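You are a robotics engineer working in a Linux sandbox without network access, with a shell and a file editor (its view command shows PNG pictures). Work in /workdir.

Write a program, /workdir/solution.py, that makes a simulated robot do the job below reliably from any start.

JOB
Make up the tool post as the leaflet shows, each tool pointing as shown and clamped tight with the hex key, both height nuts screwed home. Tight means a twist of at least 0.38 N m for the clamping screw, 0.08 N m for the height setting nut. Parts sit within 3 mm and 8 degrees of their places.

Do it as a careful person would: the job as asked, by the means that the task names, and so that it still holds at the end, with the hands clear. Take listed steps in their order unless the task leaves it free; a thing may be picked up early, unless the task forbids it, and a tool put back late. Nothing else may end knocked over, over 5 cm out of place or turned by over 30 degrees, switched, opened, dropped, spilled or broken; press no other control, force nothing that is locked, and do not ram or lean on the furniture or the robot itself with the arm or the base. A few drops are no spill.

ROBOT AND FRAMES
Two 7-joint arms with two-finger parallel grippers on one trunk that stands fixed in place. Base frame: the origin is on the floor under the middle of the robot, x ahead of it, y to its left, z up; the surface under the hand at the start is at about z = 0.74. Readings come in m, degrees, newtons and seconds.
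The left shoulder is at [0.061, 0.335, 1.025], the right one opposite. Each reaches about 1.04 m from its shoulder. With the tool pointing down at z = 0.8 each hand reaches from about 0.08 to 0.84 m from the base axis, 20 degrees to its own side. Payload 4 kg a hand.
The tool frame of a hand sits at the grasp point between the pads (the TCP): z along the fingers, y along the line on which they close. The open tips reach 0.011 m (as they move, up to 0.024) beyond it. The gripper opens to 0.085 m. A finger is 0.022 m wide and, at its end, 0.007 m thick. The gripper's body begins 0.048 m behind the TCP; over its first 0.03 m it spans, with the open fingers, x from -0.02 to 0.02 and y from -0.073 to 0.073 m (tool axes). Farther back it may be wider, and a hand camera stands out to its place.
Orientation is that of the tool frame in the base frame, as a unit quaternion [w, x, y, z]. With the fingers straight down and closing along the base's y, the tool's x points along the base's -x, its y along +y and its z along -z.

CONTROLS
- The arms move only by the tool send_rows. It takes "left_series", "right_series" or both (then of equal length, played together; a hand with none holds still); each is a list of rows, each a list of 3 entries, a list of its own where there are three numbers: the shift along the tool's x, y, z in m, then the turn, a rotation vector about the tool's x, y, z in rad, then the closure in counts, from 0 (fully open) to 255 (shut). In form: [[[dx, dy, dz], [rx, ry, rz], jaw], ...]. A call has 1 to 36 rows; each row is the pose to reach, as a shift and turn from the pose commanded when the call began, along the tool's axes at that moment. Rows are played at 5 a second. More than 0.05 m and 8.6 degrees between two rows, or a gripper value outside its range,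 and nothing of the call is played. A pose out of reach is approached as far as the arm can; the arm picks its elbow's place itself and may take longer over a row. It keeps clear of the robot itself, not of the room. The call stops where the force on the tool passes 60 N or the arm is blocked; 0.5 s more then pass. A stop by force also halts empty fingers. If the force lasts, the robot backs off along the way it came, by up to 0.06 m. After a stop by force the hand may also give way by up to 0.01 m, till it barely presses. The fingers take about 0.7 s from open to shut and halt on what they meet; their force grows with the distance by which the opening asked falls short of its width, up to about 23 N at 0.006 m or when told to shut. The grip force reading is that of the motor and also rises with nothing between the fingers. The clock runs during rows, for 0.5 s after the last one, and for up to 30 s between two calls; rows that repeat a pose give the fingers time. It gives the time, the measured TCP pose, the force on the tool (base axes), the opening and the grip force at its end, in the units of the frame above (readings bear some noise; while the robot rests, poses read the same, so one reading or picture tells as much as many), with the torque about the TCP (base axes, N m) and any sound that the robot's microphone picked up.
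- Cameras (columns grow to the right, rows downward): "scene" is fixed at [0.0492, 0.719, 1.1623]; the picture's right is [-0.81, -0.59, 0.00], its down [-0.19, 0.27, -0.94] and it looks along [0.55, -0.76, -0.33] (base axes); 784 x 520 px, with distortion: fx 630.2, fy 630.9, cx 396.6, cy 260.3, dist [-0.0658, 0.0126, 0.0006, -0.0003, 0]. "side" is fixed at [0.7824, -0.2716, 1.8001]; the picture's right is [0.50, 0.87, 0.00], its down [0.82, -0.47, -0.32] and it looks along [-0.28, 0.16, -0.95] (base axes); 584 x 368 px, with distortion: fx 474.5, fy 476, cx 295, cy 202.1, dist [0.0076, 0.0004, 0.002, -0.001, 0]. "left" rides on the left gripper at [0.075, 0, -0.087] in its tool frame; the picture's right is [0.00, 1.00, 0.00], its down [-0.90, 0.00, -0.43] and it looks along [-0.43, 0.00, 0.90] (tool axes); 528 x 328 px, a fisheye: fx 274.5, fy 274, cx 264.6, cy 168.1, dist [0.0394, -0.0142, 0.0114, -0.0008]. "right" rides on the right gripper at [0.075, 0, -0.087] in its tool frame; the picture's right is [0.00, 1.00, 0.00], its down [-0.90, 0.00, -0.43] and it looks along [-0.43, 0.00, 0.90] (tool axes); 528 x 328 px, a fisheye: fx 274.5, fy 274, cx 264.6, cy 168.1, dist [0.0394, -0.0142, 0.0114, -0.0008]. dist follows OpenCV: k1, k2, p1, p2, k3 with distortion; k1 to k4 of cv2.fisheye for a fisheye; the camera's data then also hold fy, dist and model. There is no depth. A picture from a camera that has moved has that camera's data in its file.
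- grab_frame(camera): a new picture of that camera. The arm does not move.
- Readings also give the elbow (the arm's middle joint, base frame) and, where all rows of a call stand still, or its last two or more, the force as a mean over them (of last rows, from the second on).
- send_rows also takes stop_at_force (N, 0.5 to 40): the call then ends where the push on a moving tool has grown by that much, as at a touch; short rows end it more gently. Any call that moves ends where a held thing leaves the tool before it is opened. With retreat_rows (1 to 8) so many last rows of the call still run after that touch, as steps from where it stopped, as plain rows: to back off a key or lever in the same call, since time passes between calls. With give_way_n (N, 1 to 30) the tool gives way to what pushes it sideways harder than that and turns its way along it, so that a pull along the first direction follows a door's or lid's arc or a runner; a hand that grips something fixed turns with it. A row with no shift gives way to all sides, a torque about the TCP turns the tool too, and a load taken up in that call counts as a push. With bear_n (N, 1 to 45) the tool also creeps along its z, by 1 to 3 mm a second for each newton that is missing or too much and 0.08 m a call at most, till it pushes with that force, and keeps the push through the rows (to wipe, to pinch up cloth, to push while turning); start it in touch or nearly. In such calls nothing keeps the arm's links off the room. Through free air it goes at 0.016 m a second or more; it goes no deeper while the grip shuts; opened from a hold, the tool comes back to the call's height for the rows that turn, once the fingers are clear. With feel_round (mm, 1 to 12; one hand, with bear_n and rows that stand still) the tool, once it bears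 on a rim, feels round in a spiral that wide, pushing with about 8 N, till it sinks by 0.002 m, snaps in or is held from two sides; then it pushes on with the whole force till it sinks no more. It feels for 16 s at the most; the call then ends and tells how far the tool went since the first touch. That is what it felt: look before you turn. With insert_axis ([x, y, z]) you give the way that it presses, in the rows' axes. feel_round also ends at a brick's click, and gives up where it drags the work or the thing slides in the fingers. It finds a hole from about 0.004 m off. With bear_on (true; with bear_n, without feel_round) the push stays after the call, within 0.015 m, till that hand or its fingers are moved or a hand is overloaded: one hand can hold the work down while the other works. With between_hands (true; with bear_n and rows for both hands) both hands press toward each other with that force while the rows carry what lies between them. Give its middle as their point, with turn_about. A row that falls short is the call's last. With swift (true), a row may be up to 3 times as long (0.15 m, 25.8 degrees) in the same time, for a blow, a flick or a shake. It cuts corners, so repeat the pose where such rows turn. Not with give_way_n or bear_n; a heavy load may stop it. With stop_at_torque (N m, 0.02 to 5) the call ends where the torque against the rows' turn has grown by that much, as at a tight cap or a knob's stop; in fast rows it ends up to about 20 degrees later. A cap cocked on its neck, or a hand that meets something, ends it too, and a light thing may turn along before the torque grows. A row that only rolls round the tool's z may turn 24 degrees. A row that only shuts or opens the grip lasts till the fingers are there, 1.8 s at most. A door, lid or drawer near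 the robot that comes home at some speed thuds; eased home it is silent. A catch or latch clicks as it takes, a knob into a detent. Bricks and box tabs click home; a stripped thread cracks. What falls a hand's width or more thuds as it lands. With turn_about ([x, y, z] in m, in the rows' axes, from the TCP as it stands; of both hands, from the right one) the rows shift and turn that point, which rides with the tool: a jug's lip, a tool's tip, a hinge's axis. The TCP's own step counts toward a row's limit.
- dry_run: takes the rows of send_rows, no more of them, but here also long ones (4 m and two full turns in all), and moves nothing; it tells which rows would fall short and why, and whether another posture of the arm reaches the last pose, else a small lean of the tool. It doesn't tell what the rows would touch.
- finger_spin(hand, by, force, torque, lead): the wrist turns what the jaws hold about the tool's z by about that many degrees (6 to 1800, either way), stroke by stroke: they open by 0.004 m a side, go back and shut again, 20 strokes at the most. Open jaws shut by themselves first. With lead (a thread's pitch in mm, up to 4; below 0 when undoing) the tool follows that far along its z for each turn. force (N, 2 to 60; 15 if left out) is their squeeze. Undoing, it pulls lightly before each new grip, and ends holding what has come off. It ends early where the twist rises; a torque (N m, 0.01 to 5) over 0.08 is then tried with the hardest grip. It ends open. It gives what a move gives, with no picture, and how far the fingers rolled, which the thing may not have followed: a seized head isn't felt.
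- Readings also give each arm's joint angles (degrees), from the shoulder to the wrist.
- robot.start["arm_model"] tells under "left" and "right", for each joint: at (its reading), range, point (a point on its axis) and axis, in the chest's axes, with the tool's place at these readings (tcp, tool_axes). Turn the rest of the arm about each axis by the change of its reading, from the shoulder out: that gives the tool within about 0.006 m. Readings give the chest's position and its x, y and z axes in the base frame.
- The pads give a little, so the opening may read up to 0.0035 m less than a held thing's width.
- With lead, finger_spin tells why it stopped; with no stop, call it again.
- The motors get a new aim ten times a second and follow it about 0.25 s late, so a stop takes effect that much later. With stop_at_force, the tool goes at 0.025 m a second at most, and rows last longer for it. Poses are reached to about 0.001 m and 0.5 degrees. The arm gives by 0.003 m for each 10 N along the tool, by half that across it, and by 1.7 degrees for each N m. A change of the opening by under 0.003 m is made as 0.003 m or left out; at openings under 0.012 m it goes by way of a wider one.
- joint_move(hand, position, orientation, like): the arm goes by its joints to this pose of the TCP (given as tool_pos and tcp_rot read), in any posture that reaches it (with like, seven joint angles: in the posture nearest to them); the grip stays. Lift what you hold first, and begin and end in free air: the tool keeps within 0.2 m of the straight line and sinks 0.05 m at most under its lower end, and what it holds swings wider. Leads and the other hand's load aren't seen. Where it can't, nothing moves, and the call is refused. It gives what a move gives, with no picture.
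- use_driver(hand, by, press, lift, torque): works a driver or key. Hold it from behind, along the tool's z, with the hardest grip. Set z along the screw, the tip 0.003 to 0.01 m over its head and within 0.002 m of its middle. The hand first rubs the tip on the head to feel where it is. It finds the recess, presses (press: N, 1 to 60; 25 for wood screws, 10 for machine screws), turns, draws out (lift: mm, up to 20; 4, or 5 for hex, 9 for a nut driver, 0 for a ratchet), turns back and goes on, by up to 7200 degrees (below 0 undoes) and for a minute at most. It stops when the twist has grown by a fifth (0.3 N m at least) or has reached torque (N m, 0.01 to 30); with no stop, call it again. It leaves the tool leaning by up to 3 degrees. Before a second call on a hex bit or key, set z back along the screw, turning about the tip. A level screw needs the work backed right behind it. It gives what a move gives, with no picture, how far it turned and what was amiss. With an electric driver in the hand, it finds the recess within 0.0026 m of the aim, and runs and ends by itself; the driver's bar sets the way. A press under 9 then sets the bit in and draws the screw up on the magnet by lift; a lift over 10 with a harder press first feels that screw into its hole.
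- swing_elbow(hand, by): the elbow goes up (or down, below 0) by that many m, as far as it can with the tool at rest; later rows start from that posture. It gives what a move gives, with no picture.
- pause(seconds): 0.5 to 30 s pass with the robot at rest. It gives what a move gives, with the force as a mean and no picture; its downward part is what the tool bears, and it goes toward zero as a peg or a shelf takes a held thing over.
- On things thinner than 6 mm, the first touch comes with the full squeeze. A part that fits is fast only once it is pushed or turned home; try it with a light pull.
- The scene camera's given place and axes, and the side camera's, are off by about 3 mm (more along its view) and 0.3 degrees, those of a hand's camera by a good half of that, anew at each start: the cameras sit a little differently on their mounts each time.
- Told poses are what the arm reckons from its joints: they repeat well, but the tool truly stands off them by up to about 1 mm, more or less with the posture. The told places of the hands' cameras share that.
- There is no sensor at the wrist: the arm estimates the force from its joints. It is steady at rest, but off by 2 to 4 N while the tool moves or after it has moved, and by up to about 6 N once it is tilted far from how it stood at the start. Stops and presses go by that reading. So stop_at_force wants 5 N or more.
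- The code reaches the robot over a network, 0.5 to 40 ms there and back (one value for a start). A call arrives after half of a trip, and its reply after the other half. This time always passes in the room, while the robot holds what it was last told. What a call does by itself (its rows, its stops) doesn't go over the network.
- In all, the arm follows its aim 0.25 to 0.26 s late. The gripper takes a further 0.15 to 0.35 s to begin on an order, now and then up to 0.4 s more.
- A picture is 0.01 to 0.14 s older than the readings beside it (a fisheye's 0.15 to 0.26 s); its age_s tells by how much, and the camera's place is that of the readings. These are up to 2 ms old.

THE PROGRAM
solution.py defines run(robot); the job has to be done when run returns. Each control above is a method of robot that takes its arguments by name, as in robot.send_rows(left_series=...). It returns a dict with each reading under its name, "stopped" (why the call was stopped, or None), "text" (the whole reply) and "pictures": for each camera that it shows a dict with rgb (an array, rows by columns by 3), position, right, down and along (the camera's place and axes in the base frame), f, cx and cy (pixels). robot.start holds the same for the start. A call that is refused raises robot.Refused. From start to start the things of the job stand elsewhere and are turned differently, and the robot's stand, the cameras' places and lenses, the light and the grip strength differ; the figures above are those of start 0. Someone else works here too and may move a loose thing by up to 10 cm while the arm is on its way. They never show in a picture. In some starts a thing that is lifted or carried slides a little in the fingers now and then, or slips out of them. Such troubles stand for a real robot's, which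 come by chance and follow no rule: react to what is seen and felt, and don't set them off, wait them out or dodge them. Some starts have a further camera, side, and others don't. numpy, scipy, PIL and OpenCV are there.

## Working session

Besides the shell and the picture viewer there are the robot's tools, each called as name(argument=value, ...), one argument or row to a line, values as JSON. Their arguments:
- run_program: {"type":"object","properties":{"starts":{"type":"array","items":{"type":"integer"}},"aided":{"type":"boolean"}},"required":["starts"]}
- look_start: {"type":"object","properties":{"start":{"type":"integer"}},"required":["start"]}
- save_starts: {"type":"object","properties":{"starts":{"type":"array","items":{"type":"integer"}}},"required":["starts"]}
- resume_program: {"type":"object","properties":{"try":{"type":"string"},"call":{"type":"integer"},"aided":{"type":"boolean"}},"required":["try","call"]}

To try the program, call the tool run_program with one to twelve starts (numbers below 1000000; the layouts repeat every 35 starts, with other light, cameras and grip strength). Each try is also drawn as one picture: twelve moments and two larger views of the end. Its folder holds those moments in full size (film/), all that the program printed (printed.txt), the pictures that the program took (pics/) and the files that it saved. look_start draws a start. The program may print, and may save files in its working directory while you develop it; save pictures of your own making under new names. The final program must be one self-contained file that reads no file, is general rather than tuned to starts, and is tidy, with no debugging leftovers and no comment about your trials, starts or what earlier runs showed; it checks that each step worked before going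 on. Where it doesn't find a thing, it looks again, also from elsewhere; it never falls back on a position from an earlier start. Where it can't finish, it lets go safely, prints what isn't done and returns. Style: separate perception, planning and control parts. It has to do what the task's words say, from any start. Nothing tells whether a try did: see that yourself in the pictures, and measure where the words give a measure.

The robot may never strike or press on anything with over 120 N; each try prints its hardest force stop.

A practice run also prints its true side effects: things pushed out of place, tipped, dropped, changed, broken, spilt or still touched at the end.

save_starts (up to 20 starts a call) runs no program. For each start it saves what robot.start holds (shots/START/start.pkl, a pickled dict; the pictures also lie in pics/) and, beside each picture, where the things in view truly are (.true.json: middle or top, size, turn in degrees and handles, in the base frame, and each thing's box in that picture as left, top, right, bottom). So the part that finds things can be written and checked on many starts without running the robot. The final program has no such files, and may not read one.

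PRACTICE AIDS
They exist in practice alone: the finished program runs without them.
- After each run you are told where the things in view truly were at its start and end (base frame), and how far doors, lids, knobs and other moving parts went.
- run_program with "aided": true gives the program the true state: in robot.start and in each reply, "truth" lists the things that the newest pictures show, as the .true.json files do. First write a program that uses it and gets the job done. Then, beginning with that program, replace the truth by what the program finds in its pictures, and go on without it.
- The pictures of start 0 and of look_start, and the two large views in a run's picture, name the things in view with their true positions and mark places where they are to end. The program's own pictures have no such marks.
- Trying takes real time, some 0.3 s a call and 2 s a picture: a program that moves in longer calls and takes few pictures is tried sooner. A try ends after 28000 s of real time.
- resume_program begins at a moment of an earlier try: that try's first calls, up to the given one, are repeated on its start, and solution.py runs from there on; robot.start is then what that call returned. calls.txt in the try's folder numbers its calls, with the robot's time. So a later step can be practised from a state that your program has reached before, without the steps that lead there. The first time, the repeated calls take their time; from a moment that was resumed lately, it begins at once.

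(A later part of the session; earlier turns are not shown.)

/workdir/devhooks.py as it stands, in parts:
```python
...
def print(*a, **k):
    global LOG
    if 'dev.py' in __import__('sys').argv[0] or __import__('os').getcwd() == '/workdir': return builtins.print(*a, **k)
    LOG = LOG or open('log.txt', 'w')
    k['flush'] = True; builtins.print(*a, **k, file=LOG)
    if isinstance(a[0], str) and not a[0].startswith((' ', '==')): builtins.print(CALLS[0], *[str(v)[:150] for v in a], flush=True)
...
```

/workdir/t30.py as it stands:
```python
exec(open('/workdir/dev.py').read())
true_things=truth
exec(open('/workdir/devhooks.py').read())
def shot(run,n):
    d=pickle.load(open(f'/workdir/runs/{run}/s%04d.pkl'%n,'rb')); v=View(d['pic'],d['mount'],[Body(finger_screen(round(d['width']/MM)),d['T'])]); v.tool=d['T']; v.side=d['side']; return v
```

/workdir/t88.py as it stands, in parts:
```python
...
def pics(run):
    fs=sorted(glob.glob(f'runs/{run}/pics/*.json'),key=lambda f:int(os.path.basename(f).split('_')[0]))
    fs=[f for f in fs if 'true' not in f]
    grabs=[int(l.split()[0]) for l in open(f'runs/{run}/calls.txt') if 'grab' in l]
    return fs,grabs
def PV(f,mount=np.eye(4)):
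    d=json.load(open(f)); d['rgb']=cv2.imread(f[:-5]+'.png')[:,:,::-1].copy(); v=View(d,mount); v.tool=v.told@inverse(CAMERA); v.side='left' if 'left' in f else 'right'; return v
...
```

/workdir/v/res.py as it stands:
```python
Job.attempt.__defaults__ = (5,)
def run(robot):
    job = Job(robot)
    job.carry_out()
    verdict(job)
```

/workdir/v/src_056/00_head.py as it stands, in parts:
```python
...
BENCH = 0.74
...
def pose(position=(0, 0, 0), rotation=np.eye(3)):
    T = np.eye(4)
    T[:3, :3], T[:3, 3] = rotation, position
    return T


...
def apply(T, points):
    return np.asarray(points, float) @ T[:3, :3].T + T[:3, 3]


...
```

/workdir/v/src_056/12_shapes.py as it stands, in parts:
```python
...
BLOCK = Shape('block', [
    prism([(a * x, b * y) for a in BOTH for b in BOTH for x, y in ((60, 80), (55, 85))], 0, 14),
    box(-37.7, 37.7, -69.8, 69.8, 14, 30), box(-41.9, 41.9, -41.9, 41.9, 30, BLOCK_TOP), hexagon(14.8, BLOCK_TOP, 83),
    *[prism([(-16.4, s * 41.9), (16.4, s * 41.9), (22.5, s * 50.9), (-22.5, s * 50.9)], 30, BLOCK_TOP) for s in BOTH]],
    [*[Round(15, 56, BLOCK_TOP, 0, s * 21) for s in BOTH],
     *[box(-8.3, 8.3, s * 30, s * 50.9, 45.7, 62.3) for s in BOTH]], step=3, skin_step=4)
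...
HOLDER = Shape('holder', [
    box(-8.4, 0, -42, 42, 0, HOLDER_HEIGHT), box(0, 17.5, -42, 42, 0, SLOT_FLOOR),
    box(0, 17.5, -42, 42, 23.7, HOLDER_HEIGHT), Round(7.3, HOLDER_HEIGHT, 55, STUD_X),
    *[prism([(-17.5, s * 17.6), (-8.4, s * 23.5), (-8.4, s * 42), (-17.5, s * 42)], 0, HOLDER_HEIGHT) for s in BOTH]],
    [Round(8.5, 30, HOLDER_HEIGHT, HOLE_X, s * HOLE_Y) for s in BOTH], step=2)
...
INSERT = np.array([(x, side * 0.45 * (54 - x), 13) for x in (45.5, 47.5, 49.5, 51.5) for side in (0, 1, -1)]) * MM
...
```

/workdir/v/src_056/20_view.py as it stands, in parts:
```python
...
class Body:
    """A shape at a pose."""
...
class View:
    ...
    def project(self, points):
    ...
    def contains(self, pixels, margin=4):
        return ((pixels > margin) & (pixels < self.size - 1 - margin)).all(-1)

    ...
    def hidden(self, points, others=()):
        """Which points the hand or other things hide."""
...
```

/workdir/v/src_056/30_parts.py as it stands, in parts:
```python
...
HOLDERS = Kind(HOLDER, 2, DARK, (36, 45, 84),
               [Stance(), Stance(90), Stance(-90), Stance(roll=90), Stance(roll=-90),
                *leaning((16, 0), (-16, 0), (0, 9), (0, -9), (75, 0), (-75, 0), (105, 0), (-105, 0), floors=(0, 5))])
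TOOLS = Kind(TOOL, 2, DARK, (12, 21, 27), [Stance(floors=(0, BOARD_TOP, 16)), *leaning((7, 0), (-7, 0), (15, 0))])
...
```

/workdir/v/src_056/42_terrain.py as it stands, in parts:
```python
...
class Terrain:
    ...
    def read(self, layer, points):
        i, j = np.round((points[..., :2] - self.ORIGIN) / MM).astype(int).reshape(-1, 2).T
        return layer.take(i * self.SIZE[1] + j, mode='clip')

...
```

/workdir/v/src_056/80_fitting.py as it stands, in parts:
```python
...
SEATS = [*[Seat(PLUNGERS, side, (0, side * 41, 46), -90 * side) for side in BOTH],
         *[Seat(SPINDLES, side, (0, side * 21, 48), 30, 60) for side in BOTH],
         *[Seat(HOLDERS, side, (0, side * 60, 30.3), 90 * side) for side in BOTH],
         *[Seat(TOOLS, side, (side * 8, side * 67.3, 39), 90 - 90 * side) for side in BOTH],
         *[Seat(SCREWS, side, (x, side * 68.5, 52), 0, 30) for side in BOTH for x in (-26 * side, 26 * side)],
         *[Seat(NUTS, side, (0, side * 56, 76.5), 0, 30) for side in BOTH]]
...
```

```bash
cd /workdir; cat src/72_handling.py; cat src/70_crew.py
```

```text
class Porter(Scout):
    """Fetching parts: picking, putting down, and handing over."""

    def gauge(self, arm, *views):
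        """Measure how the part sits in the fingers, and notice if it has slid.

        A hand's own camera sees a long part edge on, and cannot tell that; the other hand's can.
        """
        part, views = arm.held, views or [arm.look()]
        across = views[0].arm is not arm
        others = self.world.bodies([part]) + [Body(hand_shape(round(arm.width / MM)), arm.T)] * across
        held = (part, arm.T, arm.grasp, arm.first_grip, views, others)
        best = gauge_grip(*held, (1.2, 0.7, 1.0), 1.5) if across else gauge_grip(*held)
        if best.match < 0.65 and (across or part.kind not in (TOOLS, KEYS)):
            slid = gauge_slide(*held)
            note('slid?', best.match, slid.match)
            if slid.match > best.match + 0.12:
                best, arm.first_grip = slid, inverse(arm.T) @ slid.T
        change = inverse(arm.T) @ best.T @ inverse(arm.grip)    # dev
        note('gauge', (apply(change, apply(arm.grip, part.shape.middle)) - apply(arm.grip, part.shape.middle)) / MM, np.degrees(rotvec(change[:3, :3])), best.match, view=views[0], bodies=[best, *others[-1:]])
        part.T, part.match, arm.grip = best.T, best.match, inverse(arm.T) @ best.T

    def pick(self, arm, part, grasp):
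        """Take a last look from just above, and take the part; for a shallow grasp the fingers go on to a touch."""
        terrain, planned = self.terrain([part]), part.T
        goal = planned @ grasp.T
        slack = min((0.016, 0.011, SLACK),
                    key=lambda s: min(terrain.crowding(goal, grasp.width, grasp.width + s), 9 - s))
        up, deeper = -downhill(goal), 0.002 * grasp.shallow
        part.failures[grasp] += 1
        self.go(arm, shifted(goal, 0.035 * up), grasp.width + slack)
        view, others = arm.look(), self.world.bodies([part])
        views, part.views = [view, *part.views], []
        refine(part, views, others, BENCH)
        refit(part, [view], (0.6, 0.6, 0.1), (0.1, 0.1, 1), others, (4, 2.5, 1.5), slack=0.05)
        part.T = min(labellings(part.kind, part.T), key=lambda T: np.abs(T - planned).sum())
        note('hover', (part.T @ grasp.T - goal)[:3, 3] / MM, part.match, view=view, bodies=[part])
        if part.match < 0.85 * part.kind.seen:
            raise Missing(part)
        left = arm.push(shifted(part.T @ grasp.T, -deeper * up), 7 if deeper else 12, step=0.02)
        if left > 0.0025 + deeper or not arm.take(part, grasp):
            note('missed', (arm.T - part.T @ grasp.T)[:3, 3] / MM, arm.width / MM, arm.force)
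            arm.set_jaw(jaw_for(grasp.width + slack))
            arm.move(0.04 * up)
            raise Trouble(f'the fingers did not get hold of the {part.kind.name}')
        note('took', arm.width / MM, grasp.width / MM, arm.reading('grasp_force'), left / MM - deeper / MM)
        out = terrain.way_out(apply(part.T, part.shape.skin), arm.T[:3, 3]) * (part.kind in (TOOLS, KEYS))
        if out.any():
            arm.move(0.002 * Z + out, step=0.005, stop_at_force=15)
        arm.play([shifted(arm.T, z * MM * Z) for z in (2, 5, 9, 13, 17, 22, 28, 38, 50, 50, 50)])
        self.gauge(arm)
        part.failures[grasp] -= 1

    def put_down(self, arm, T):
        self.go(arm, arm.carrying(shifted(T, 0.025 * Z)))
        self.gauge(arm)
        arm.glide(arm.carrying(shifted(T, 0.006 * Z)), step=0.01)
        arm.push(arm.carrying(shifted(T, -0.5 * MM * Z)), 6, step=0.002)
        arm.held.T = T
        arm.release()
        arm.play([shifted(arm.T, z * MM * Z) for z in (4, 10, 20, 40)])

    def set_down(self, arm):
        """Lower what is held on a free spot by touch alone and let go; it then has to be looked for."""
        part = arm.held
        T = plan_set_down(arm, self.terrain(), self.free_spots(part))
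        if T is None:
            raise Trouble(f'there is no room to put the {part.kind.name} down')
        self.go(arm, shifted(T, 0.028 * Z))
        arm.push(shifted(arm.T, -0.045 * Z), 6)
        arm.release(0.014)
        arm.play([shifted(arm.T, z * MM * Z) for z in (4, 10, 20, 40)])
        part.failures.clear()
        raise Missing(part)

    def hand_over(self, taker, grasp, T):
        giver = self.other(taker)
        part = giver.held
        self.go(giver, giver.carrying(T))
        goal = part.T @ grasp.T
        aside = unit(np.cross(np.cross(goal[:3, 2], giver.T[:3, 2]), goal[:3, 2]))
        taker.travel(shifted(goal @ pose(-0.07 * Z), 0.05 * aside), self.terrain(), grasp.width + 0.03)
        views = [taker.look()]
        taker.glide(goal @ pose(-0.055 * Z), step=0.02, rest=2)
        self.gauge(giver, *views, taker.look())
        taker.set_jaw(jaw_for(grasp.width + 0.014))
        taker.glide(part.T @ grasp.T @ pose(-0.045 * Z), step=0.02)
        if (part.match < part.kind.seen or taker.push(part.T @ grasp.T, 12, step=0.02) > 0.002
                or not taker.take(part, grasp)):
            taker.set_jaw(jaw_for(grasp.width + 0.014))
            taker.glide(taker.T @ pose(-0.07 * Z), step=0.02)
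            raise Trouble(f'the {part.kind.name} could not be handed over')
        note('took', taker.width / MM, grasp.width / MM, taker.force, giver.force)
        giver.release(0.014)
        giver.glide(giver.T @ pose(-0.07 * Z), step=0.02)
        self.gauge(taker)

    def free_spots(self, part, keep_clear=()):
        world = self.world
        terrain = Terrain([*world.obstacles([part]), *keep_clear], BENCH, world.front)
        middle = world.home[:3, 3]
        return terrain.free_spots([world.front, middle[1] - 0.48], middle + [0.1, 0.48, 0], FOOTPRINTS[part.kind], 10)

    def rests_for(self, part, keep_clear=()):
        """Where a part may be put down for a while: the key on its rest, either way up, the others on free spots."""
        if part.kind is KEYS:
            return [self.world.key_home @ turned(np.eye(4), rot(Z, turn), 0.016 * X) for turn in (0, 180)]
        return [shifted(resting(part.shape, rot(Z, yaw) @ rotation, 0), spot)
                for spot in self.free_spots(part, keep_clear)
                for rotation in RESTS[part.kind] for yaw in range(0, 360, 30)]

    def spare(self, kind, point):
        """The part of a kind that is in a hand, or else the loose one nearest to a point."""
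        for search in (lambda: None, self.search_all, self.search_block):
            search()
            parts = [part for part in self.world.parts if part.kind is kind and not part.seat]
            if parts:
                return min(parts, key=lambda part: np.linalg.norm(part.middle - point) + (part in self.loose()))
        raise Trouble(f'no {kind.name} is to be seen')

    def bring(self, part, goal):
        """Get a part into a grasp that can take it to its goal; gives that last step.

        A part with no such way is taken as best can be and laid in the open, or else pushed there.
        """
        for _ in range(10):
            holder = next((arm for arm in self.arms if arm.held is part), None)
            if holder and holder.grasp not in GRASPS[part.kind]:
                self.set_down(holder)
            steps = Planner(self.arms, self.terrain([part]), part, goal, self.rests_for(part)).solve()
            note('plan', part.kind.name, steps=steps)
            step = steps[0] if steps else None
            if holder and not step:
                self.set_down(holder)
            elif step and step.action == 'place':
                return step
            elif step and step.action == 'pass':
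                self.hand_over(step.arm, step.grasp, step.T)
            elif step and step.action == 'put':
                self.put_down(step.arm, step.T)
            elif not part.views:
                self.inspect(step.arm if step else self.arm_near(part.middle), part)
            else:
                self.take_up(part, step)
        raise Trouble(f'the {part.kind.name} did not get into the right grasp')

    def take_up(self, part, step):
        """Pick a part up as planned; after two failures in a makeshift grasp, and after one more push it elsewhere.

        A makeshift grasp also serves for a small part that leans at a slant which the pictures leave in doubt.
        """
        failures, terrain = sum(part.failures.values()), self.terrain([part])
        if failures >= 2 or not step:
            step = plan_makeshift(self.arms, part, terrain) if failures < 3 else None
            note('makeshift', step and (step.arm.side, step.grasp.point / MM, (step.T @ step.grasp.T)[:3, 2], step.grasp.cost))
        elif part.kind in SMALL and part.match < 0.6 and flat_pose(part, self.world.bodies([part]), BENCH) is None:
            step = plan_makeshift(self.arms, part, terrain) or step
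            note('askew', step.grasp in GRASPS[part.kind])
        if not step:
            self.push_free(part)
        part.T = step.T
        self.pick(step.arm, part, step.grasp)

    def push_free(self, part):
        """Push a part that the fingers cannot get at into the open; it then has to be looked for again."""
        part.failures.clear()
        push = plan_push(self.arms, part, self.terrain([part]), self.terrain())
        if push and not socketed(part.T, self.world.fixtures):
            arm, start, shift, drag = push
            self.go(arm, shifted(start, 0.035 * Z), 0.0)
            arrived = arm.push(start, 8, step=0.01) < 0.004
            if arrived and drag:
                arm.bear([shifted(arm.T, t * shift) for t in np.linspace(-0.4, 1, 20).clip(0)], 4)
            elif arrived:
                arm.push(shifted(arm.T, shift), 10)
                arm.move(-0.003 * unit(shift))
            note('pushed', drag, shift / MM, (arm.T - start)[:3, 3] / MM)
            arm.move(0.04 * Z)
        raise Missing(part)

    def lay_aside(self, part, keep_clear=()):
        step = self.bring(part, Goal(self.rests_for(part, keep_clear), resting_leads(part.kind)))
        self.put_down(step.arm, step.T)

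    def upright(self, arm, tips, width, yaws=range(0, 360, 15), but=()):
        """The easiest pose that has the fingers straight down with their tips at a point."""
        poses = [pose(tips + tip_reach(width / MM) * MM * Z, rot(Z, yaw) @ DOWN) for yaw in yaws]
        terrain = self.terrain(but)
        costs = arm.reach.strain(poses) + abs(arm.reach.posture(poses)[2] - arm.roll) / 400
        return poses[np.argmin(costs + [min(terrain.crowding(T, width), 9) for T in poses])]

    def feel_height(self, arm, top, force=8):
        """Press the shut fingers on a spot of the tool post; tells by how much it stands higher than it should.

        The arm misjudges its own height a little, so what seems off is compared with the top of the block. Where the
        fingers meet nothing, the block may have moved.
        """
        error = self.touch(arm, top, force)
        if 0.0012 < abs(error) < 0.005:
            x, y, _ = np.sign(apply(inverse(self.world.block.T), top) - 0.01 * X)
            corner = apply(self.world.block.T, np.array([29 * x, 29 * y, BLOCK_TOP]) * MM)
            error -= np.clip(self.touch(arm, corner, force), -0.003, 0.003)
        if error < -0.003:
            self.sight(arm.look())
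        return error

    def touch(self, arm, top, force):
        goal = self.upright(arm, top + 0.014 * Z, 0)
        self.go(arm, goal, 0.0)
        arm.push(shifted(goal, -0.019 * Z), force, step=0.003)
        error = arm.T[2, 3] - goal[2, 3] + 0.014
        note('height', error / MM, arm.force)
        arm.glide(goal, step=0.01)
        return error


class Scout:
    """Both arms and what they know: moving about freely, and looking for things."""

    def __init__(self, robot):
        readings = dict(robot.start)
        self.robot, self.arms = robot, [Arm(robot, side, readings) for side in ('left', 'right')]
        self.world, self.searches = World(BENCH), 0

    def other(self, arm):
        return self.arms[arm is self.arms[0]]

    def arm_near(self, point):
        return self.arms[bool(point[1] < 0)]

    def terrain(self, but=(), wary=False):
        """The things in the hands' way; if `wary`, with room on the block for any part that is lacking."""
        world = self.world
        bodies = world.obstacles([*but, *(arm.held for arm in self.arms)])
        if wary and world.parts and any(world.lacking().values()):
            bodies.append(Body(ABOVE_BLOCK, world.block.T))
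        return Terrain(bodies, BENCH, world.front)

    def park(self, arm):
        """Take a hand aside, and turn its arm over if the shoulder is bent the awkward way."""
        if np.abs(arm.T - arm.stand).max() > 0.02:
            arm.travel(arm.stand, self.terrain(wary=True))
        joints = arm.reading('joint angles')
        if joints[1] < -3 or abs(joints[0]) > 120:
            arm.untangle()

    def go(self, arm, goal, width=None):
        """Bring one hand to a pose, with the other out of its way."""
        self.park(self.other(arm))
        arm.travel(goal, self.terrain(), width)

    def view_from(self, arm, choices):
        """A picture from the easiest of some poses, given with their costs; None if none is within reach."""
        width = None if arm.held else 0.08
        terrain, load = self.terrain(wary=True), load_of(arm, width)
        costs = arm.reach.strain([T for T, _ in choices]) + [cost for _, cost in choices]
        for k in np.argsort(costs)[:np.isfinite(costs).sum()]:
            T = choices[k][0]
            if terrain.gap(apply(T, load), 12) > 0.015 and plan_route(arm, T, terrain, width):
                self.park(self.other(arm))
                arm.travel(T, terrain, width)
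                return arm.look()
        return None

    def close_views(self, arm, target, count, distance=0.17, facing=None, part=None):
        """Pictures of a spot from places well apart; with `facing`, from that side; with a part, where it shows."""
        poses = [(camera_pose(target, azimuth, dip, distance + more), abs(dip - 68) / 60 + 25 * more)
                 for azimuth in range(0, 360, 20) for dip in (45, 55, 65, 75, 90, 105, 120)
                 for more in (0, 0.025, 0.06)]
        if facing is not None:
            poses = [(T, cost + 6 * max(0.0, 0.6 + (T @ CAMERA)[:3, 2] @ facing)) for T, cost in poses]
        if part:
            hidden = self.terrain([part]).screened(apply(part.T, thin(part.shape.skin, 0.008)),
                                                   np.array([(T @ CAMERA)[:3, 3] for T, _ in poses]))
            poses = [(T, cost + 5 * share) for (T, cost), share in zip(poses, hidden)]
        views = []
        for _ in range(count):
            turns = abs(arm.reach.posture([T for T, _ in poses])[2] - arm.roll) / 400
            repeats = [sum(3 * max(0, 1 - np.linalg.norm((T @ CAMERA)[:3, 3] - view.eye) / 0.09) for view in views)
                       for T, _ in poses]
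            choices = [(T, cost + turn + repeat) for (T, cost), turn, repeat in zip(poses, turns, repeats)]
            view = self.view_from(arm, choices)
            views += [view] if view else []
        return views

    def overhead_views(self, arm, spots, height):
        ways = list(itertools.product((180, 90, 270, 0), (60, 75, 90, 100, 110, 120), (0, 0.035)))
        views = [self.view_from(arm, [(camera_pose([x, y, BENCH], azimuth, dip, height + more),
                                       abs(dip - 90) / 30 + (azimuth != 180) + 60 * more)
                                      for azimuth, dip, more in ways]) for x, y in spots]
        return [view for view in views if view]

    def sweep(self, arm, middle, height=0.28):
        """Pictures from above of the arm's half of the bench."""
        ys = [middle[1] + arm.sign * (0.065 + 0.13 * k) for k in range(4)]
        return self.overhead_views(arm, [(middle[0] - 0.15 + 0.03 * (-1) ** k, y) for k, y in enumerate(ys[::-1])]
                                   + [(middle[0] + 0.05 - 0.03 * (-1) ** k, y) for k, y in enumerate(ys)], height)

    def survey(self):
        """Find the block, the cameras' true seats, the fixtures and the loose parts."""
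        world = self.world = World(BENCH)
        for arm in self.arms:
            self.park(arm)
        views = self.survey_block(self.glimpse_block())
        world.home = world.block.T
        world.find_fixtures(views)
        world.find_leaflet(views)
        world.parts = world.find_parts(world.lacking(), views, *world.bounds())
        for key in (part for part in world.parts if part.kind is KEYS):
            world.note_key_home(key)
        note('survey', {k.name: n for k, n in world.lacking().items() if n}, len(world.fixtures), world.block.T[:3, 3] / MM)

    def glimpse_block(self):
        """Roughly where the block stands, from the first pictures or else from new ones."""
        middle = spot_block([View(picture) for picture in self.robot.start['pictures'].values()], BENCH)
        if middle is None:
            middle = spot_block([view for arm in self.arms for view in self.overhead_views(
                arm, [(x, arm.sign * 0.1) for x in (0.5, 0.62)], 0.42)], BENCH)
        if middle is None:
            raise Trouble('the block is not to be seen')
        return middle + 0.012 * X

    def survey_block(self, middle):
        """Look over the bench and round the block; finds the block and the cameras' seats, and gives the views."""
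        world = self.world
        world.block, world.leaflet = Body(BLOCK, pose(middle)), Body(LEAFLET, pose(middle + 0.1 * X))
        views, rounds = [], []
        for arm in self.arms:
            arm.mount = np.eye(4)
            views += self.sweep(arm, middle)
            rounds.append([self.view_from(arm, [
                (camera_pose(middle + 0.06 * Z, azimuth + aside, dip, 0.2), abs(aside) / 100 + abs(dip - 70) / 100)
                for dip in (65, 75, 85, 95, 105) for aside in (0, -20, 20)]) for azimuth in (70, 140, 220, 290)])
        if not world.find_block(views, middle):
            raise Trouble('the block is not to be seen')
        for arm, round_ in zip(self.arms, rounds):
            own = [view for view in views if view.arm is arm]
            arm.mount = calibrate(world.block, [view for view in round_ if view] + best_views(own, world.block, 2))
            for view in own:
                view.T = view.told @ arm.mount
        return views

    def loose(self):
        return [part for part in self.world.parts if not part.seat and all(arm.held is not part for arm in self.arms)]

    def look_over(self, views, low, high):
        """Between two corners, look for the parts that are lacking or that the views do not show in their places."""
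        world, doubtful = self.world, []
        for body in world.fixtures:
            if between(body.middle, low, high):
                world.follow_fixture(body, views)
        for part in (part for part in self.loose() if between(part.middle, low, high)):
            others = world.bodies([part])
            if agreement(part, best_views(views, part, 4, others), others)[0] < 0.8 * part.kind.seen:
                note('gone', part.kind.name, part.middle / MM)
                doubtful.append(part)
        world.parts = [part for part in world.parts if part not in doubtful]
        found = world.find_parts(world.lacking(), views, low, high)
        world.parts += found
        for part in doubtful:
            if world.lacking()[part.kind] and all(overlap(part, other) < 0.002 for other in found):
                world.parts.append(part)
        note('found', [(p.kind.name, p.middle / MM, round(p.match, 2)) for p in found], {k.name: n for k, n in world.lacking().items() if n})

    def search_near(self, point, radius):
        arm = self.arm_near(point)
        spots = [(point + radius / 2 * level(a))[:2] for a in (45, 135, 225, 315)]
        views = self.overhead_views(arm, spots, 0.16 + radius / 2)
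        views += self.close_views(arm, np.r_[point[:2], BENCH], 2, 0.16 + radius / 2)
        self.look_over(views, point - radius, point + radius)

    def search_block(self):
        """Look for lacking parts on top of the block, from other places each time."""
        self.searches += 1
        world, middle = self.world, self.world.block.T[:3, 3]
        spots = [(middle + 0.075 * level(137 * self.searches + 72 * k) - 0.015 * X)[:2] for k in range(5)]
        found = world.find_parts_on_block(world.lacking(), self.overhead_views(self.arm_near(middle), spots, 0.27))
        world.parts += found
        note('found on block', [(p.kind.name, p.middle / MM, round(p.match, 2)) for p in found])

    def search_all(self):
        """Look over the whole bench again, each time from other places."""
        self.searches += 1
        middle = self.world.home[:3, 3] + 0.04 * level(137 * self.searches)
        self.look_over([view for arm in self.arms for view in self.sweep(arm, middle, 0.23)], *self.world.bounds())

    def look_for(self, part, everywhere):
        """Look for a missing part about its last place. A fitted one that is nowhere else is to be checked again."""
        world = self.world
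        known = [p for p in world.parts if p is not part]
        world.parts = list(known)

        def finds():
            return [p for p in self.loose() if p.kind is part.kind and p not in known]

        def in_seat(found, seat):
            place = apply(world.block.T @ seat.T, found.shape.middle)
            return np.linalg.norm(found.middle - place) < 0.004 and angle(found.T[:3, 2], Z) < 8

        try:
            self.search_near(part.middle, 0.13)
            by_block = np.linalg.norm((part.middle - world.block.middle)[:2]) < 0.16
            if by_block and not finds() and (everywhere or not part.seat):
                self.search_block()
                world.parts = [p for p in world.parts if not (part.seat and p in finds() and in_seat(p, part.seat))]
            if everywhere and all(found.match < 0.55 for found in finds()):
                doubtful = finds()
                world.parts = [p for p in world.parts if p not in doubtful]
                self.search_all()
                world.parts += doubtful * (not finds())
            for found in finds():
                if np.linalg.norm(found.middle - part.middle) < 0.008:
                    found.failures = part.failures
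                if part.seat:
                    self.inspect(self.arm_near(found.middle), found)
        finally:
            if part.seat and not any(found.views for found in finds()):
                world.parts = [p for p in world.parts if p not in finds()] + [part]

    def inspect(self, arm, part):
        """Fit a part to close views; a tool whose insert does not show in them is looked at from both sides too."""
        views, others = self.close_views(arm, part.middle, 2, part=part), self.world.bodies([part])
        before = part.middle    # dev
        locate(part, views, others, BENCH)
        if part.kind is TOOLS and part.match > TOOLS.seen and insert_shows(part, views, others) < 0.7:
            across = unit(np.cross(part.T[:3, 0], Z))
            views += [view for sign in BOTH for view in self.close_views(arm, part.middle, 1, facing=sign * across)]
            settle_tool(part, views, others)
            refine(part, views, others, BENCH)
        note('inspect', part.kind.name, (part.middle - before) / MM, part.match, view=views[0], bodies=[part])
        if part.match < part.kind.seen:
            raise Missing(part)
        part.views = views

    def sight(self, view):
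        """Take the block's place afresh from a picture by the hand that is to work on it."""
        before = self.world.block.T    # dev
        found = self.world.track_block(view)
        note('block', (self.world.block.T - before)[:3, 3] / MM, self.world.block.match, view=view, bodies=[self.world.block, *self.world.parts])
        if not found:
            self.find_block_again(self.world.block.T[:3, 3])
            raise Trouble('the block was not where it had been')

    def find_block_again(self, point):
        arm = self.arm_near(point)
        views = self.overhead_views(arm, [(point + [x, y, 0])[:2] for x in (-0.09, 0) for y in (-0.06, 0.06)], 0.3)
        point = spot_block(views, BENCH)
        if point is None or not self.world.find_block(views, point):
            raise Trouble('the block is not to be seen')
```

```bash
cd /workdir; cat t88.py; cat r.sh; cat f.sh; cat t34.py; ls runs/056_start126 | head; cat runs/056_start126/printed.txt; cat runs/056_start105/printed.txt; nproc; free -g
```

```text
exec(open('/workdir/t34.py').read())
def pics(run):
    fs=sorted(glob.glob(f'runs/{run}/pics/*.json'),key=lambda f:int(os.path.basename(f).split('_')[0]))
    fs=[f for f in fs if 'true' not in f]
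    grabs=[int(l.split()[0]) for l in open(f'runs/{run}/calls.txt') if 'grab' in l]
    return fs,grabs
def PV(f,mount=np.eye(4)):
    d=json.load(open(f)); d['rgb']=cv2.imread(f[:-5]+'.png')[:,:,::-1].copy(); v=View(d,mount); v.tool=v.told@inverse(CAMERA); v.side='left' if 'left' in f else 'right'; return v
if __name__=='__main__' and len(sys.argv)>1 and sys.argv[0].endswith('t88.py'):
    run=sys.argv[1]; fs,grabs=pics(run); print(len(fs),len(grabs),fs[:6])
    fs=fs[-len(grabs):]; ims=[]
    for n in map(int,sys.argv[2:]):
        k=int(np.argmin(abs(np.array(grabs)-n))); v=PV(fs[k]); im=v.rgb[:,:,::-1].copy(); im=(255*(im/255.)**0.7).astype(np.uint8)
        if os.environ.get('Z'): im=cv2.resize(im[110:260,190:340],(528,528),interpolation=cv2.INTER_CUBIC)
        cv2.putText(im,f'{grabs[k]} {v.side}',(3,14),0,0.5,(0,255,255),1); ims.append(im); print(grabs[k],fs[k],v.tool[:3,3])
    while len(ims)%3: ims.append(ims[0]*0)
    cv2.imwrite('v/a.png',np.vstack([np.hstack(ims[i:i+3]) for i in range(0,len(ims),3)]))
#!/bin/bash
# usage: r.sh run/cNNNN ['last step'] [tries]
cd /workdir; printf 'Job.attempt.__defaults__ = (%s,)\ndef run(robot):\n    resume(robot, "%s", %s)\n' "${3:-2}" "$1" "$([ -n "$2" ] && echo "'$2'" || echo None)" > v/res.py; ./build.sh dev v/res.py
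#!/bin/bash
# usage: f.sh [tries] -> dev build of the whole job
cd /workdir; printf 'Job.attempt.__defaults__ = (%s,)\ndef run(robot):\n    job = Job(robot)\n    job.carry_out()\n    verdict(job)\n' "${1:-4}" > v/res.py; ./build.sh dev v/res.py
exec(open('/workdir/t30.py').read())
def topmap(job, focus=None, half=0.12, name=None):
    t=job.terrain(); c=np.round((focus[:2]-t.ORIGIN)/MM).astype(int); h=int(half/MM)
    top=t.top[c[0]-h:c[0]+h,c[1]-h:c[1]+h][::-1,::-1]
    im=cv2.applyColorMap((np.sqrt(((top-BENCH)/0.09).clip(0,1))*255).astype(np.uint8),cv2.COLORMAP_VIRIDIS)
    return cv2.resize(im,(400,400),interpolation=cv2.INTER_NEAREST)
def why(job,part,goal):
    P=Planner(job.arms, job.terrain([part]), part, goal, job.rests_for(part))
    c,s=P.solve(); print(c,desc(s))
    for h,(arm,g) in enumerate(P.holds):
        if np.isfinite(P.strains[h,0].min()):
            k=P.strains[h,0].argmin(); T=P._tools(g,0)[k]; f,hd=(apply(T,p) for p in hand_points(round(g.width/MM))); f2,hd2=(apply(T,p) for p in hand_points(round(g.width/MM)+7))
            print(arm.side,h%len(GRASPS[part.kind]),g.point*1e3,round(P.strains[h,0,k],2),P._check_stand(h,0)[0],np.round(np.array([P.terrain.gap(f,1),P.terrain.gap(hd,3),P.terrain.gap(f2,1),P.terrain.gap(hd2,3)])*1e3,1))
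def allshots(run,lo=0,hi=99999): return [shot(run,int(f[-8:-4])) for f in sorted(glob.glob(f'runs/{run}/s*.pkl')) if lo<=int(f[-8:-4])<=hi]
calls.txt
film
film.png
pics
printed.txt
solution.py
fit the near right screw: a screw is not where it should be
tighten the near right screw: a key is not where it should be
tighten the near right screw: a key is not where it should be
The tool post is made up.
fit the left holder: the holder did not go in
fit the left tool: the tool did not go into its slot
fit the left tool: the tool did not go into its slot
fit the left tool: the tool has slid in the fingers
fit the left tool: the tool has slid in the fingers
fit the left tool: the tool has slid in the fingers
fit the left tool: the tool has slid in the fingers
fit the left tool: the tool has slid in the fingers
fit the left tool: the tool has slid in the fingers
fit the left tool: the tool has slid in the fingers
fit the left tool: the tool has slid in the fingers
Not done: fit the left tool, fit the right tool, fit the near left screw, fit the far left screw, fit the far right screw, fit the near right screw, tighten the near left screw, tighten the far left screw, tighten the far right screw, tighten the near right screw, put the key back, fit the left nut, fit the right nut, check the left spindle, check the right spindle, put the block back
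2
               total        used        free      shared  buff/cache   available
Mem:               3           0           3           0           0           3
Swap:              0           0           0
```

```bash
cd /workdir; grep -n grab runs/056_start126/calls.txt | awk '{print $1,$2,$3,$4,$5,$6}' | cut -d: -f2- | sed -n '55,140p' | tr '\n' ';' | cut -c1-3000; python3 t88.py 056_start126 352 394 402 440 480 520 560 600 640
```

```text
238 376.4 s grab_frame  ;242 384.7 s grab_frame  ;249 396.6 s grab_frame  ;254 408.1 s grab_frame  ;257 412.1 s grab_frame  ;260 418.1 s grab_frame  ;264 424.2 s grab_frame  ;268 431.1 s grab_frame  ;284 455.4 s grab_frame  ;287 459.5 s grab_frame  ;291 468.9 s grab_frame  ;295 474.9 s grab_frame  ;299 483.6 s grab_frame  ;316 514.0 s grab_frame  ;320 519.7 s grab_frame  ;324 528.9 s grab_frame  ;329 535.5 s grab_frame  ;333 540.0 s grab_frame  ;352 565.4 s grab_frame  ;357 575.9 s grab_frame  ;361 580.7 s grab_frame  ;365 586.7 s grab_frame  ;369 592.5 s grab_frame  ;373 598.3 s grab_frame  ;394 628.6 s grab_frame  ;398 634.9 s grab_frame  ;401 638.9 s grab_frame  ;405 646.5 s grab_frame  ;409 652.4 s grab_frame  ;413 657.6 s grab_frame  ;431 866.7 s grab_frame  ;435 871.4 s grab_frame  ;439 880.7 s grab_frame  ;443 886.7 s grab_frame  ;447 893.1 s grab_frame  ;454 901.2 s grab_frame  ;458 905.8 s grab_frame  ;462 915.8 s grab_frame  ;466 922.0 s grab_frame  ;470 931.7 s grab_frame  ;477 940.6 s grab_frame  ;496 1146.6 s grab_frame  ;500 1151.2 s grab_frame  ;504 1158.3 s grab_frame  ;508 1164.6 s grab_frame  ;512 1169.6 s grab_frame  ;521 1184.5 s grab_frame  ;541 1390.1 s grab_frame  ;545 1394.8 s grab_frame  ;549 1402.1 s grab_frame  ;553 1408.4 s grab_frame  ;557 1414.4 s grab_frame  ;564 1422.5 s grab_frame  ;568 1427.2 s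 grab_frame  ;572 1438.8 s grab_frame  ;576 1444.9 s grab_frame  ;579 1447.6 s grab_frame  ;582 1450.0 s grab_frame  ;585 1452.4 s grab_frame  ;588 1455.0 s grab_frame  ;591 1458.6 s grab_frame  ;594 1463.5 s grab_frame  ;598 1468.3 s grab_frame  ;602 1476.3 s grab_frame  ;606 1482.4 s grab_frame  ;610 1491.1 s grab_frame  ;619 1509.0 s grab_frame  ;636 1712.6 s grab_frame  ;640 1717.3 s grab_frame  ;646 1729.4 s grab_frame  ;650 1735.9 s grab_frame  ;657 1752.4 s grab_frame  ;659 1754.0 s grab_frame  ;666 1762.2 s grab_frame  ;671 1775.0 s grab_frame  ;674 1779.3 s grab_frame  ;719 1860.6 s grab_frame  ;722 1866.4 s grab_frame  ;733 1881.4 s grab_frame  ;736 1885.6 s grab_frame  ;785 1978.2 s grab_frame  ;788 1983.8 s grab_frame  ;799 1997.9 s grab_frame  ;802 2002.4 s grab_frame  ;842 2060.9 s grab_frame  ;845 2066.3 s grab_frame  ;
206 202 ['runs/056_start126/pics/000_left.json', 'runs/056_start126/pics/000_scene.json', 'runs/056_start126/pics/000_side.json', 'runs/056_start126/pics/000_right.json', 'runs/056_start126/pics/009_left.json', 'runs/056_start126/pics/013_left.json']
352 runs/056_start126/pics/395_left.json [0.7  0.15 0.85]
394 runs/056_start126/pics/439_left.json [0.6  0.01 0.85]
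401 runs/056_start126/pics/446_left.json [0.68 0.33 0.83]
439 runs/056_start126/pics/488_left.json [0.67 0.43 0.8 ]
477 runs/056_start126/pics/527_left.json [0.68 0.15 0.87]
521 runs/056_start126/pics/574_left.json [0.68 0.01 0.87]
557 runs/056_start126/pics/613_right.json [ 0.66 -0.32  0.79]
598 runs/056_start126/pics/655_right.json [ 0.66 -0.32  0.81]
640 runs/056_start126/pics/699_left.json [0.52 0.11 0.83]
```

View /workdir/v/a.png

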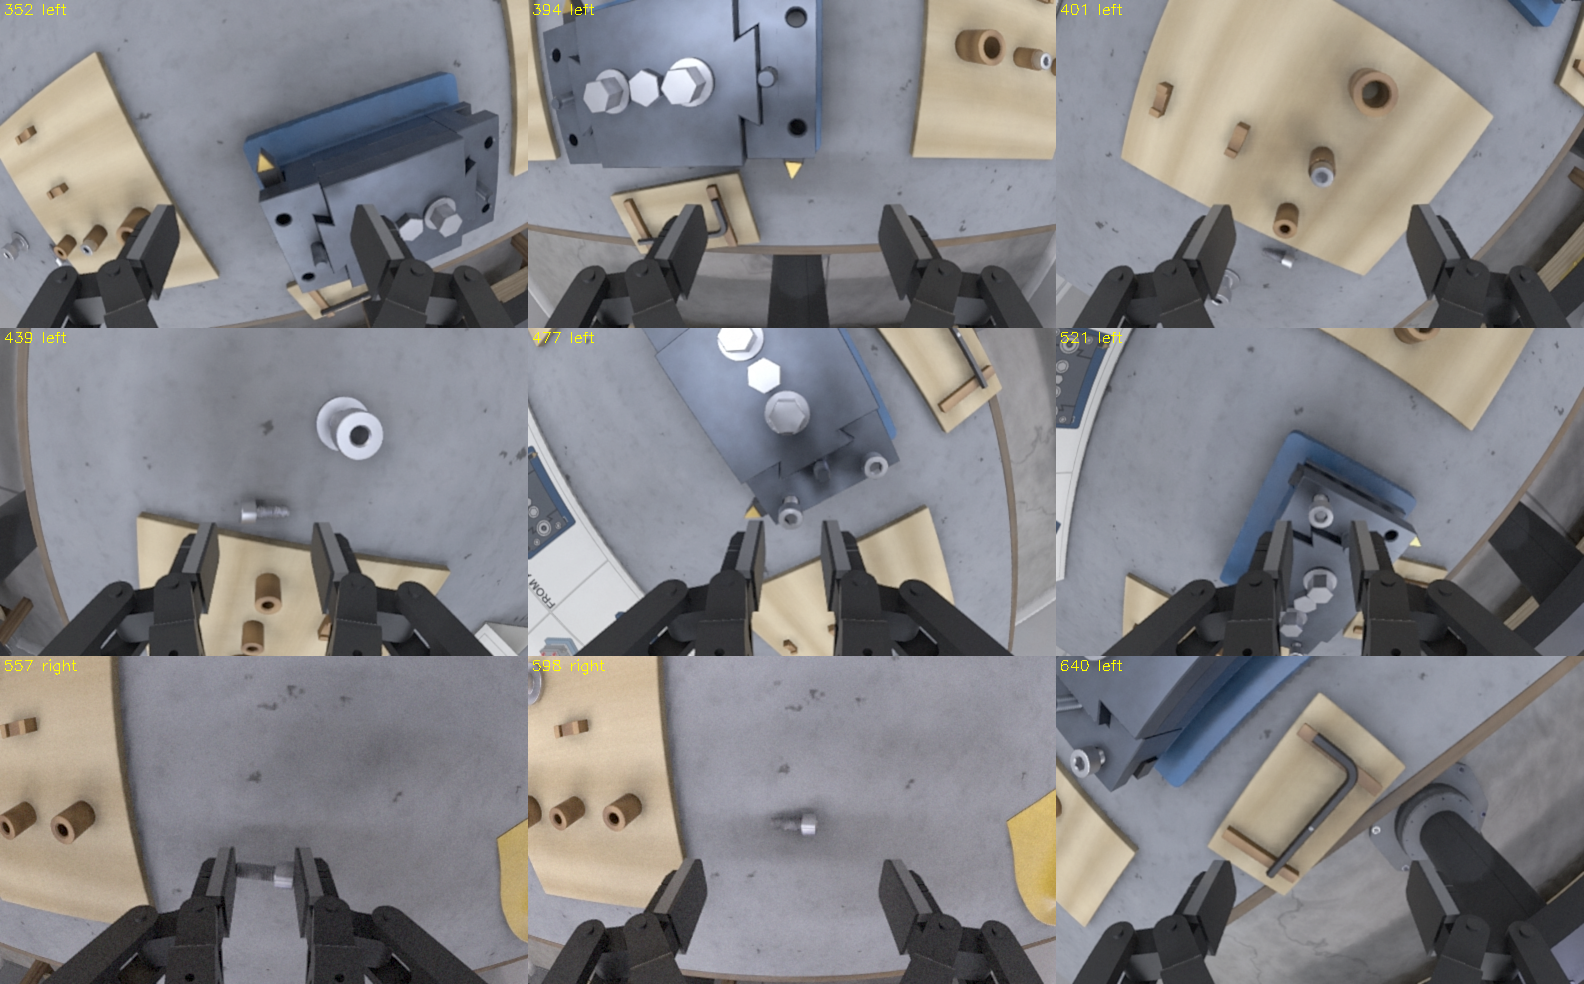

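```bash
cd /workdir; cat > t94.py <<'E'
exec(open('/workdir/t88.py').read())
run=sys.argv[1]; fs,grabs=pics(run); fs=fs[-len(grabs):]
B=pose(np.array([float(sys.argv[2]),float(sys.argv[3]),BENCH]))
seat=[s for s in SEATS if s.kind is TOOLS][int(sys.argv[4])]
hold=[Body(HOLDER,B@s.T) for s in SEATS if s.kind is HOLDERS]
ims=[]
for f,n in zip(fs,grabs):
    if not int(sys.argv[5])<=n<=int(sys.argv[6]): continue
    v=PV(f)
    tip=apply(B@seat.T,INSERT[0])
    px=v.project(tip[None])
    if not v.contains(px).all() or np.linalg.norm(v.eye-tip)>0.22: continue
    if v.hidden(tip[None],[Body(BLOCK,B),*hold]).all(): continue
    x,y=px[0].astype(int)
    im=cv2.copyMakeBorder(v.rgb[:,:,::-1].copy(),60,60,60,60,cv2.BORDER_CONSTANT)[y+15:y+105,x+15:x+105]
    im=cv2.resize((255*(im/255.)**0.7).astype(np.uint8),(270,270),interpolation=cv2.INTER_CUBIC)
    cv2.putText(im,f'{n} {v.side}',(3,14),0,0.5,(0,255,255),1); ims.append(im)
print(len(ims))
ims=ims[:30]
while len(ims)%6: ims.append(ims[0]*0)
cv2.imwrite('v/a.png',np.vstack([np.hstack(ims[i:i+6]) for i in range(0,len(ims),6)]))
E
python3 t94.py 056_start126 0.7553 0.0823 1 380 1400; ls runs/056_start126/film; sed -n 1,60p src/12_shapes.py | grep -n -i -A12 'tool\|holder'
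```

```text
23
00_0s.png
01_42s.png
02_136s.png
03_220s.png
04_344s.png
05_528s.png
06_901s.png
07_1254s.png
08_1578s.png
09_1984s.png
10_2570s.png
11_3134s.png
4:BLOCK_TOP, HOLDER_HEIGHT, BOARD_TOP = 76, 37.5, 9
5-
6:# The block: x runs along the tools, the dovetails are at +y and -y, z = 0 is the bench.
7-BLOCK = Shape('block', [
8-    prism([(a * x, b * y) for a in BOTH for b in BOTH for x, y in ((60, 80), (55, 85))], 0, 14),
9-    box(-37.7, 37.7, -69.8, 69.8, 14, 30), box(-41.9, 41.9, -41.9, 41.9, 30, BLOCK_TOP), hexagon(14.8, BLOCK_TOP, 83),
10-    *[prism([(-16.4, s * 41.9), (16.4, s * 41.9), (22.5, s * 50.9), (-22.5, s * 50.9)], 30, BLOCK_TOP) for s in BOTH]],
11-    [*[Round(15, 56, BLOCK_TOP, 0, s * 21) for s in BOTH],
12-     *[box(-8.3, 8.3, s * 30, s * 50.9, 45.7, 62.3) for s in BOTH]], step=3, skin_step=4)
13-
14-# The block with room for a part that has dropped on it.
15-ABOVE_BLOCK = Shape('above', [box(-45, 45, -78, 78, 0, 120)], step=50, skin_step=50)
16-
17:# The holder: the groove is at -x, the slot for the tool at +x.
18-STUD_X, HOLE_X, HOLE_Y, SLOT_FLOOR = -4, 8.5, 26, 8.7
19:HOLDER = Shape('holder', [
20:    box(-8.4, 0, -42, 42, 0, HOLDER_HEIGHT), box(0, 17.5, -42, 42, 0, SLOT_FLOOR),
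21:    box(0, 17.5, -42, 42, 23.7, HOLDER_HEIGHT), Round(7.3, HOLDER_HEIGHT, 55, STUD_X),
22:    *[prism([(-17.5, s * 17.6), (-8.4, s * 23.5), (-8.4, s * 42), (-17.5, s * 42)], 0, HOLDER_HEIGHT) for s in BOTH]],
23:    [Round(8.5, 30, HOLDER_HEIGHT, HOLE_X, s * HOLE_Y) for s in BOTH], step=2)
24-
25:# The tool: its point is at +x, with the gold insert on top. Its ends are what stands out of its holder.
26:TOOL = Shape('tool', [box(-54, 43.7, -5.9, 5.9, 0, 12), prism([(43.7, -5.9), (43.7, 5.9), (52.5, 0)], 0, 12),
27-                      prism([(43.7, -4.9), (43.7, 4.9), (54, 0)], 12, 13)], step=2, middle=(0, 0, 6))
28:TOOL_ENDS = Shape('ends', TOOL.solids, [box(-51.5, 36, -9, 9, -3, 16)], step=1.2, middle=(0, 0, 6))
29:TOOL_TIPS = Shape('tips', TOOL.solids, [box(-50, 41, -9, 9, -3, 16)], step=1.2, middle=(0, 0, 6))
30-INSERT = np.array([(x, side * 0.45 * (54 - x), 13) for x in (45.5, 47.5, 49.5, 51.5) for side in (0, 1, -1)]) * MM
31-PLUNGER = Shape('plunger', [box(-9.9, 9.9, -7.9, 7.9, 0, 15.9)])
32-PLUNGER_FACE = np.array([(-9.9, y, z) for y in (-3, 0, 3) for z in (5, 8, 11)]) * MM
33-SPINDLE = Shape('spindle', [Round(13.9, 0.4, 28), Round(21.4, 28, 31.6), hexagon(13.9, 31.6, 43.7)])
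34-SPINDLE_TOP = Shape('top', [hexagon(13.9, 43.5, 43.7)], step=0.8)
35-SCREW = Shape('screw', [Round(7, 0.3, 20), Round(12.7, 20, 28)], [Round(6.6, 24, 28)], step=1.2)
36-SCREW_TOP = Shape('top', [Round(12.9, 27.9, 28)], step=0.8)
37-NUT = Shape('nut', [Round(29.5, 0, 4), Round(15.3, 4, 19.2), Round(21.8, 19.2, 31)], [Round(9.4, 0, 31)])
38-
39-
40-def hex_bar(*stations):
41-    """Pieces of a hexagonal bar that lies in the x-z plane, through stations (x, z, its direction there)."""
```

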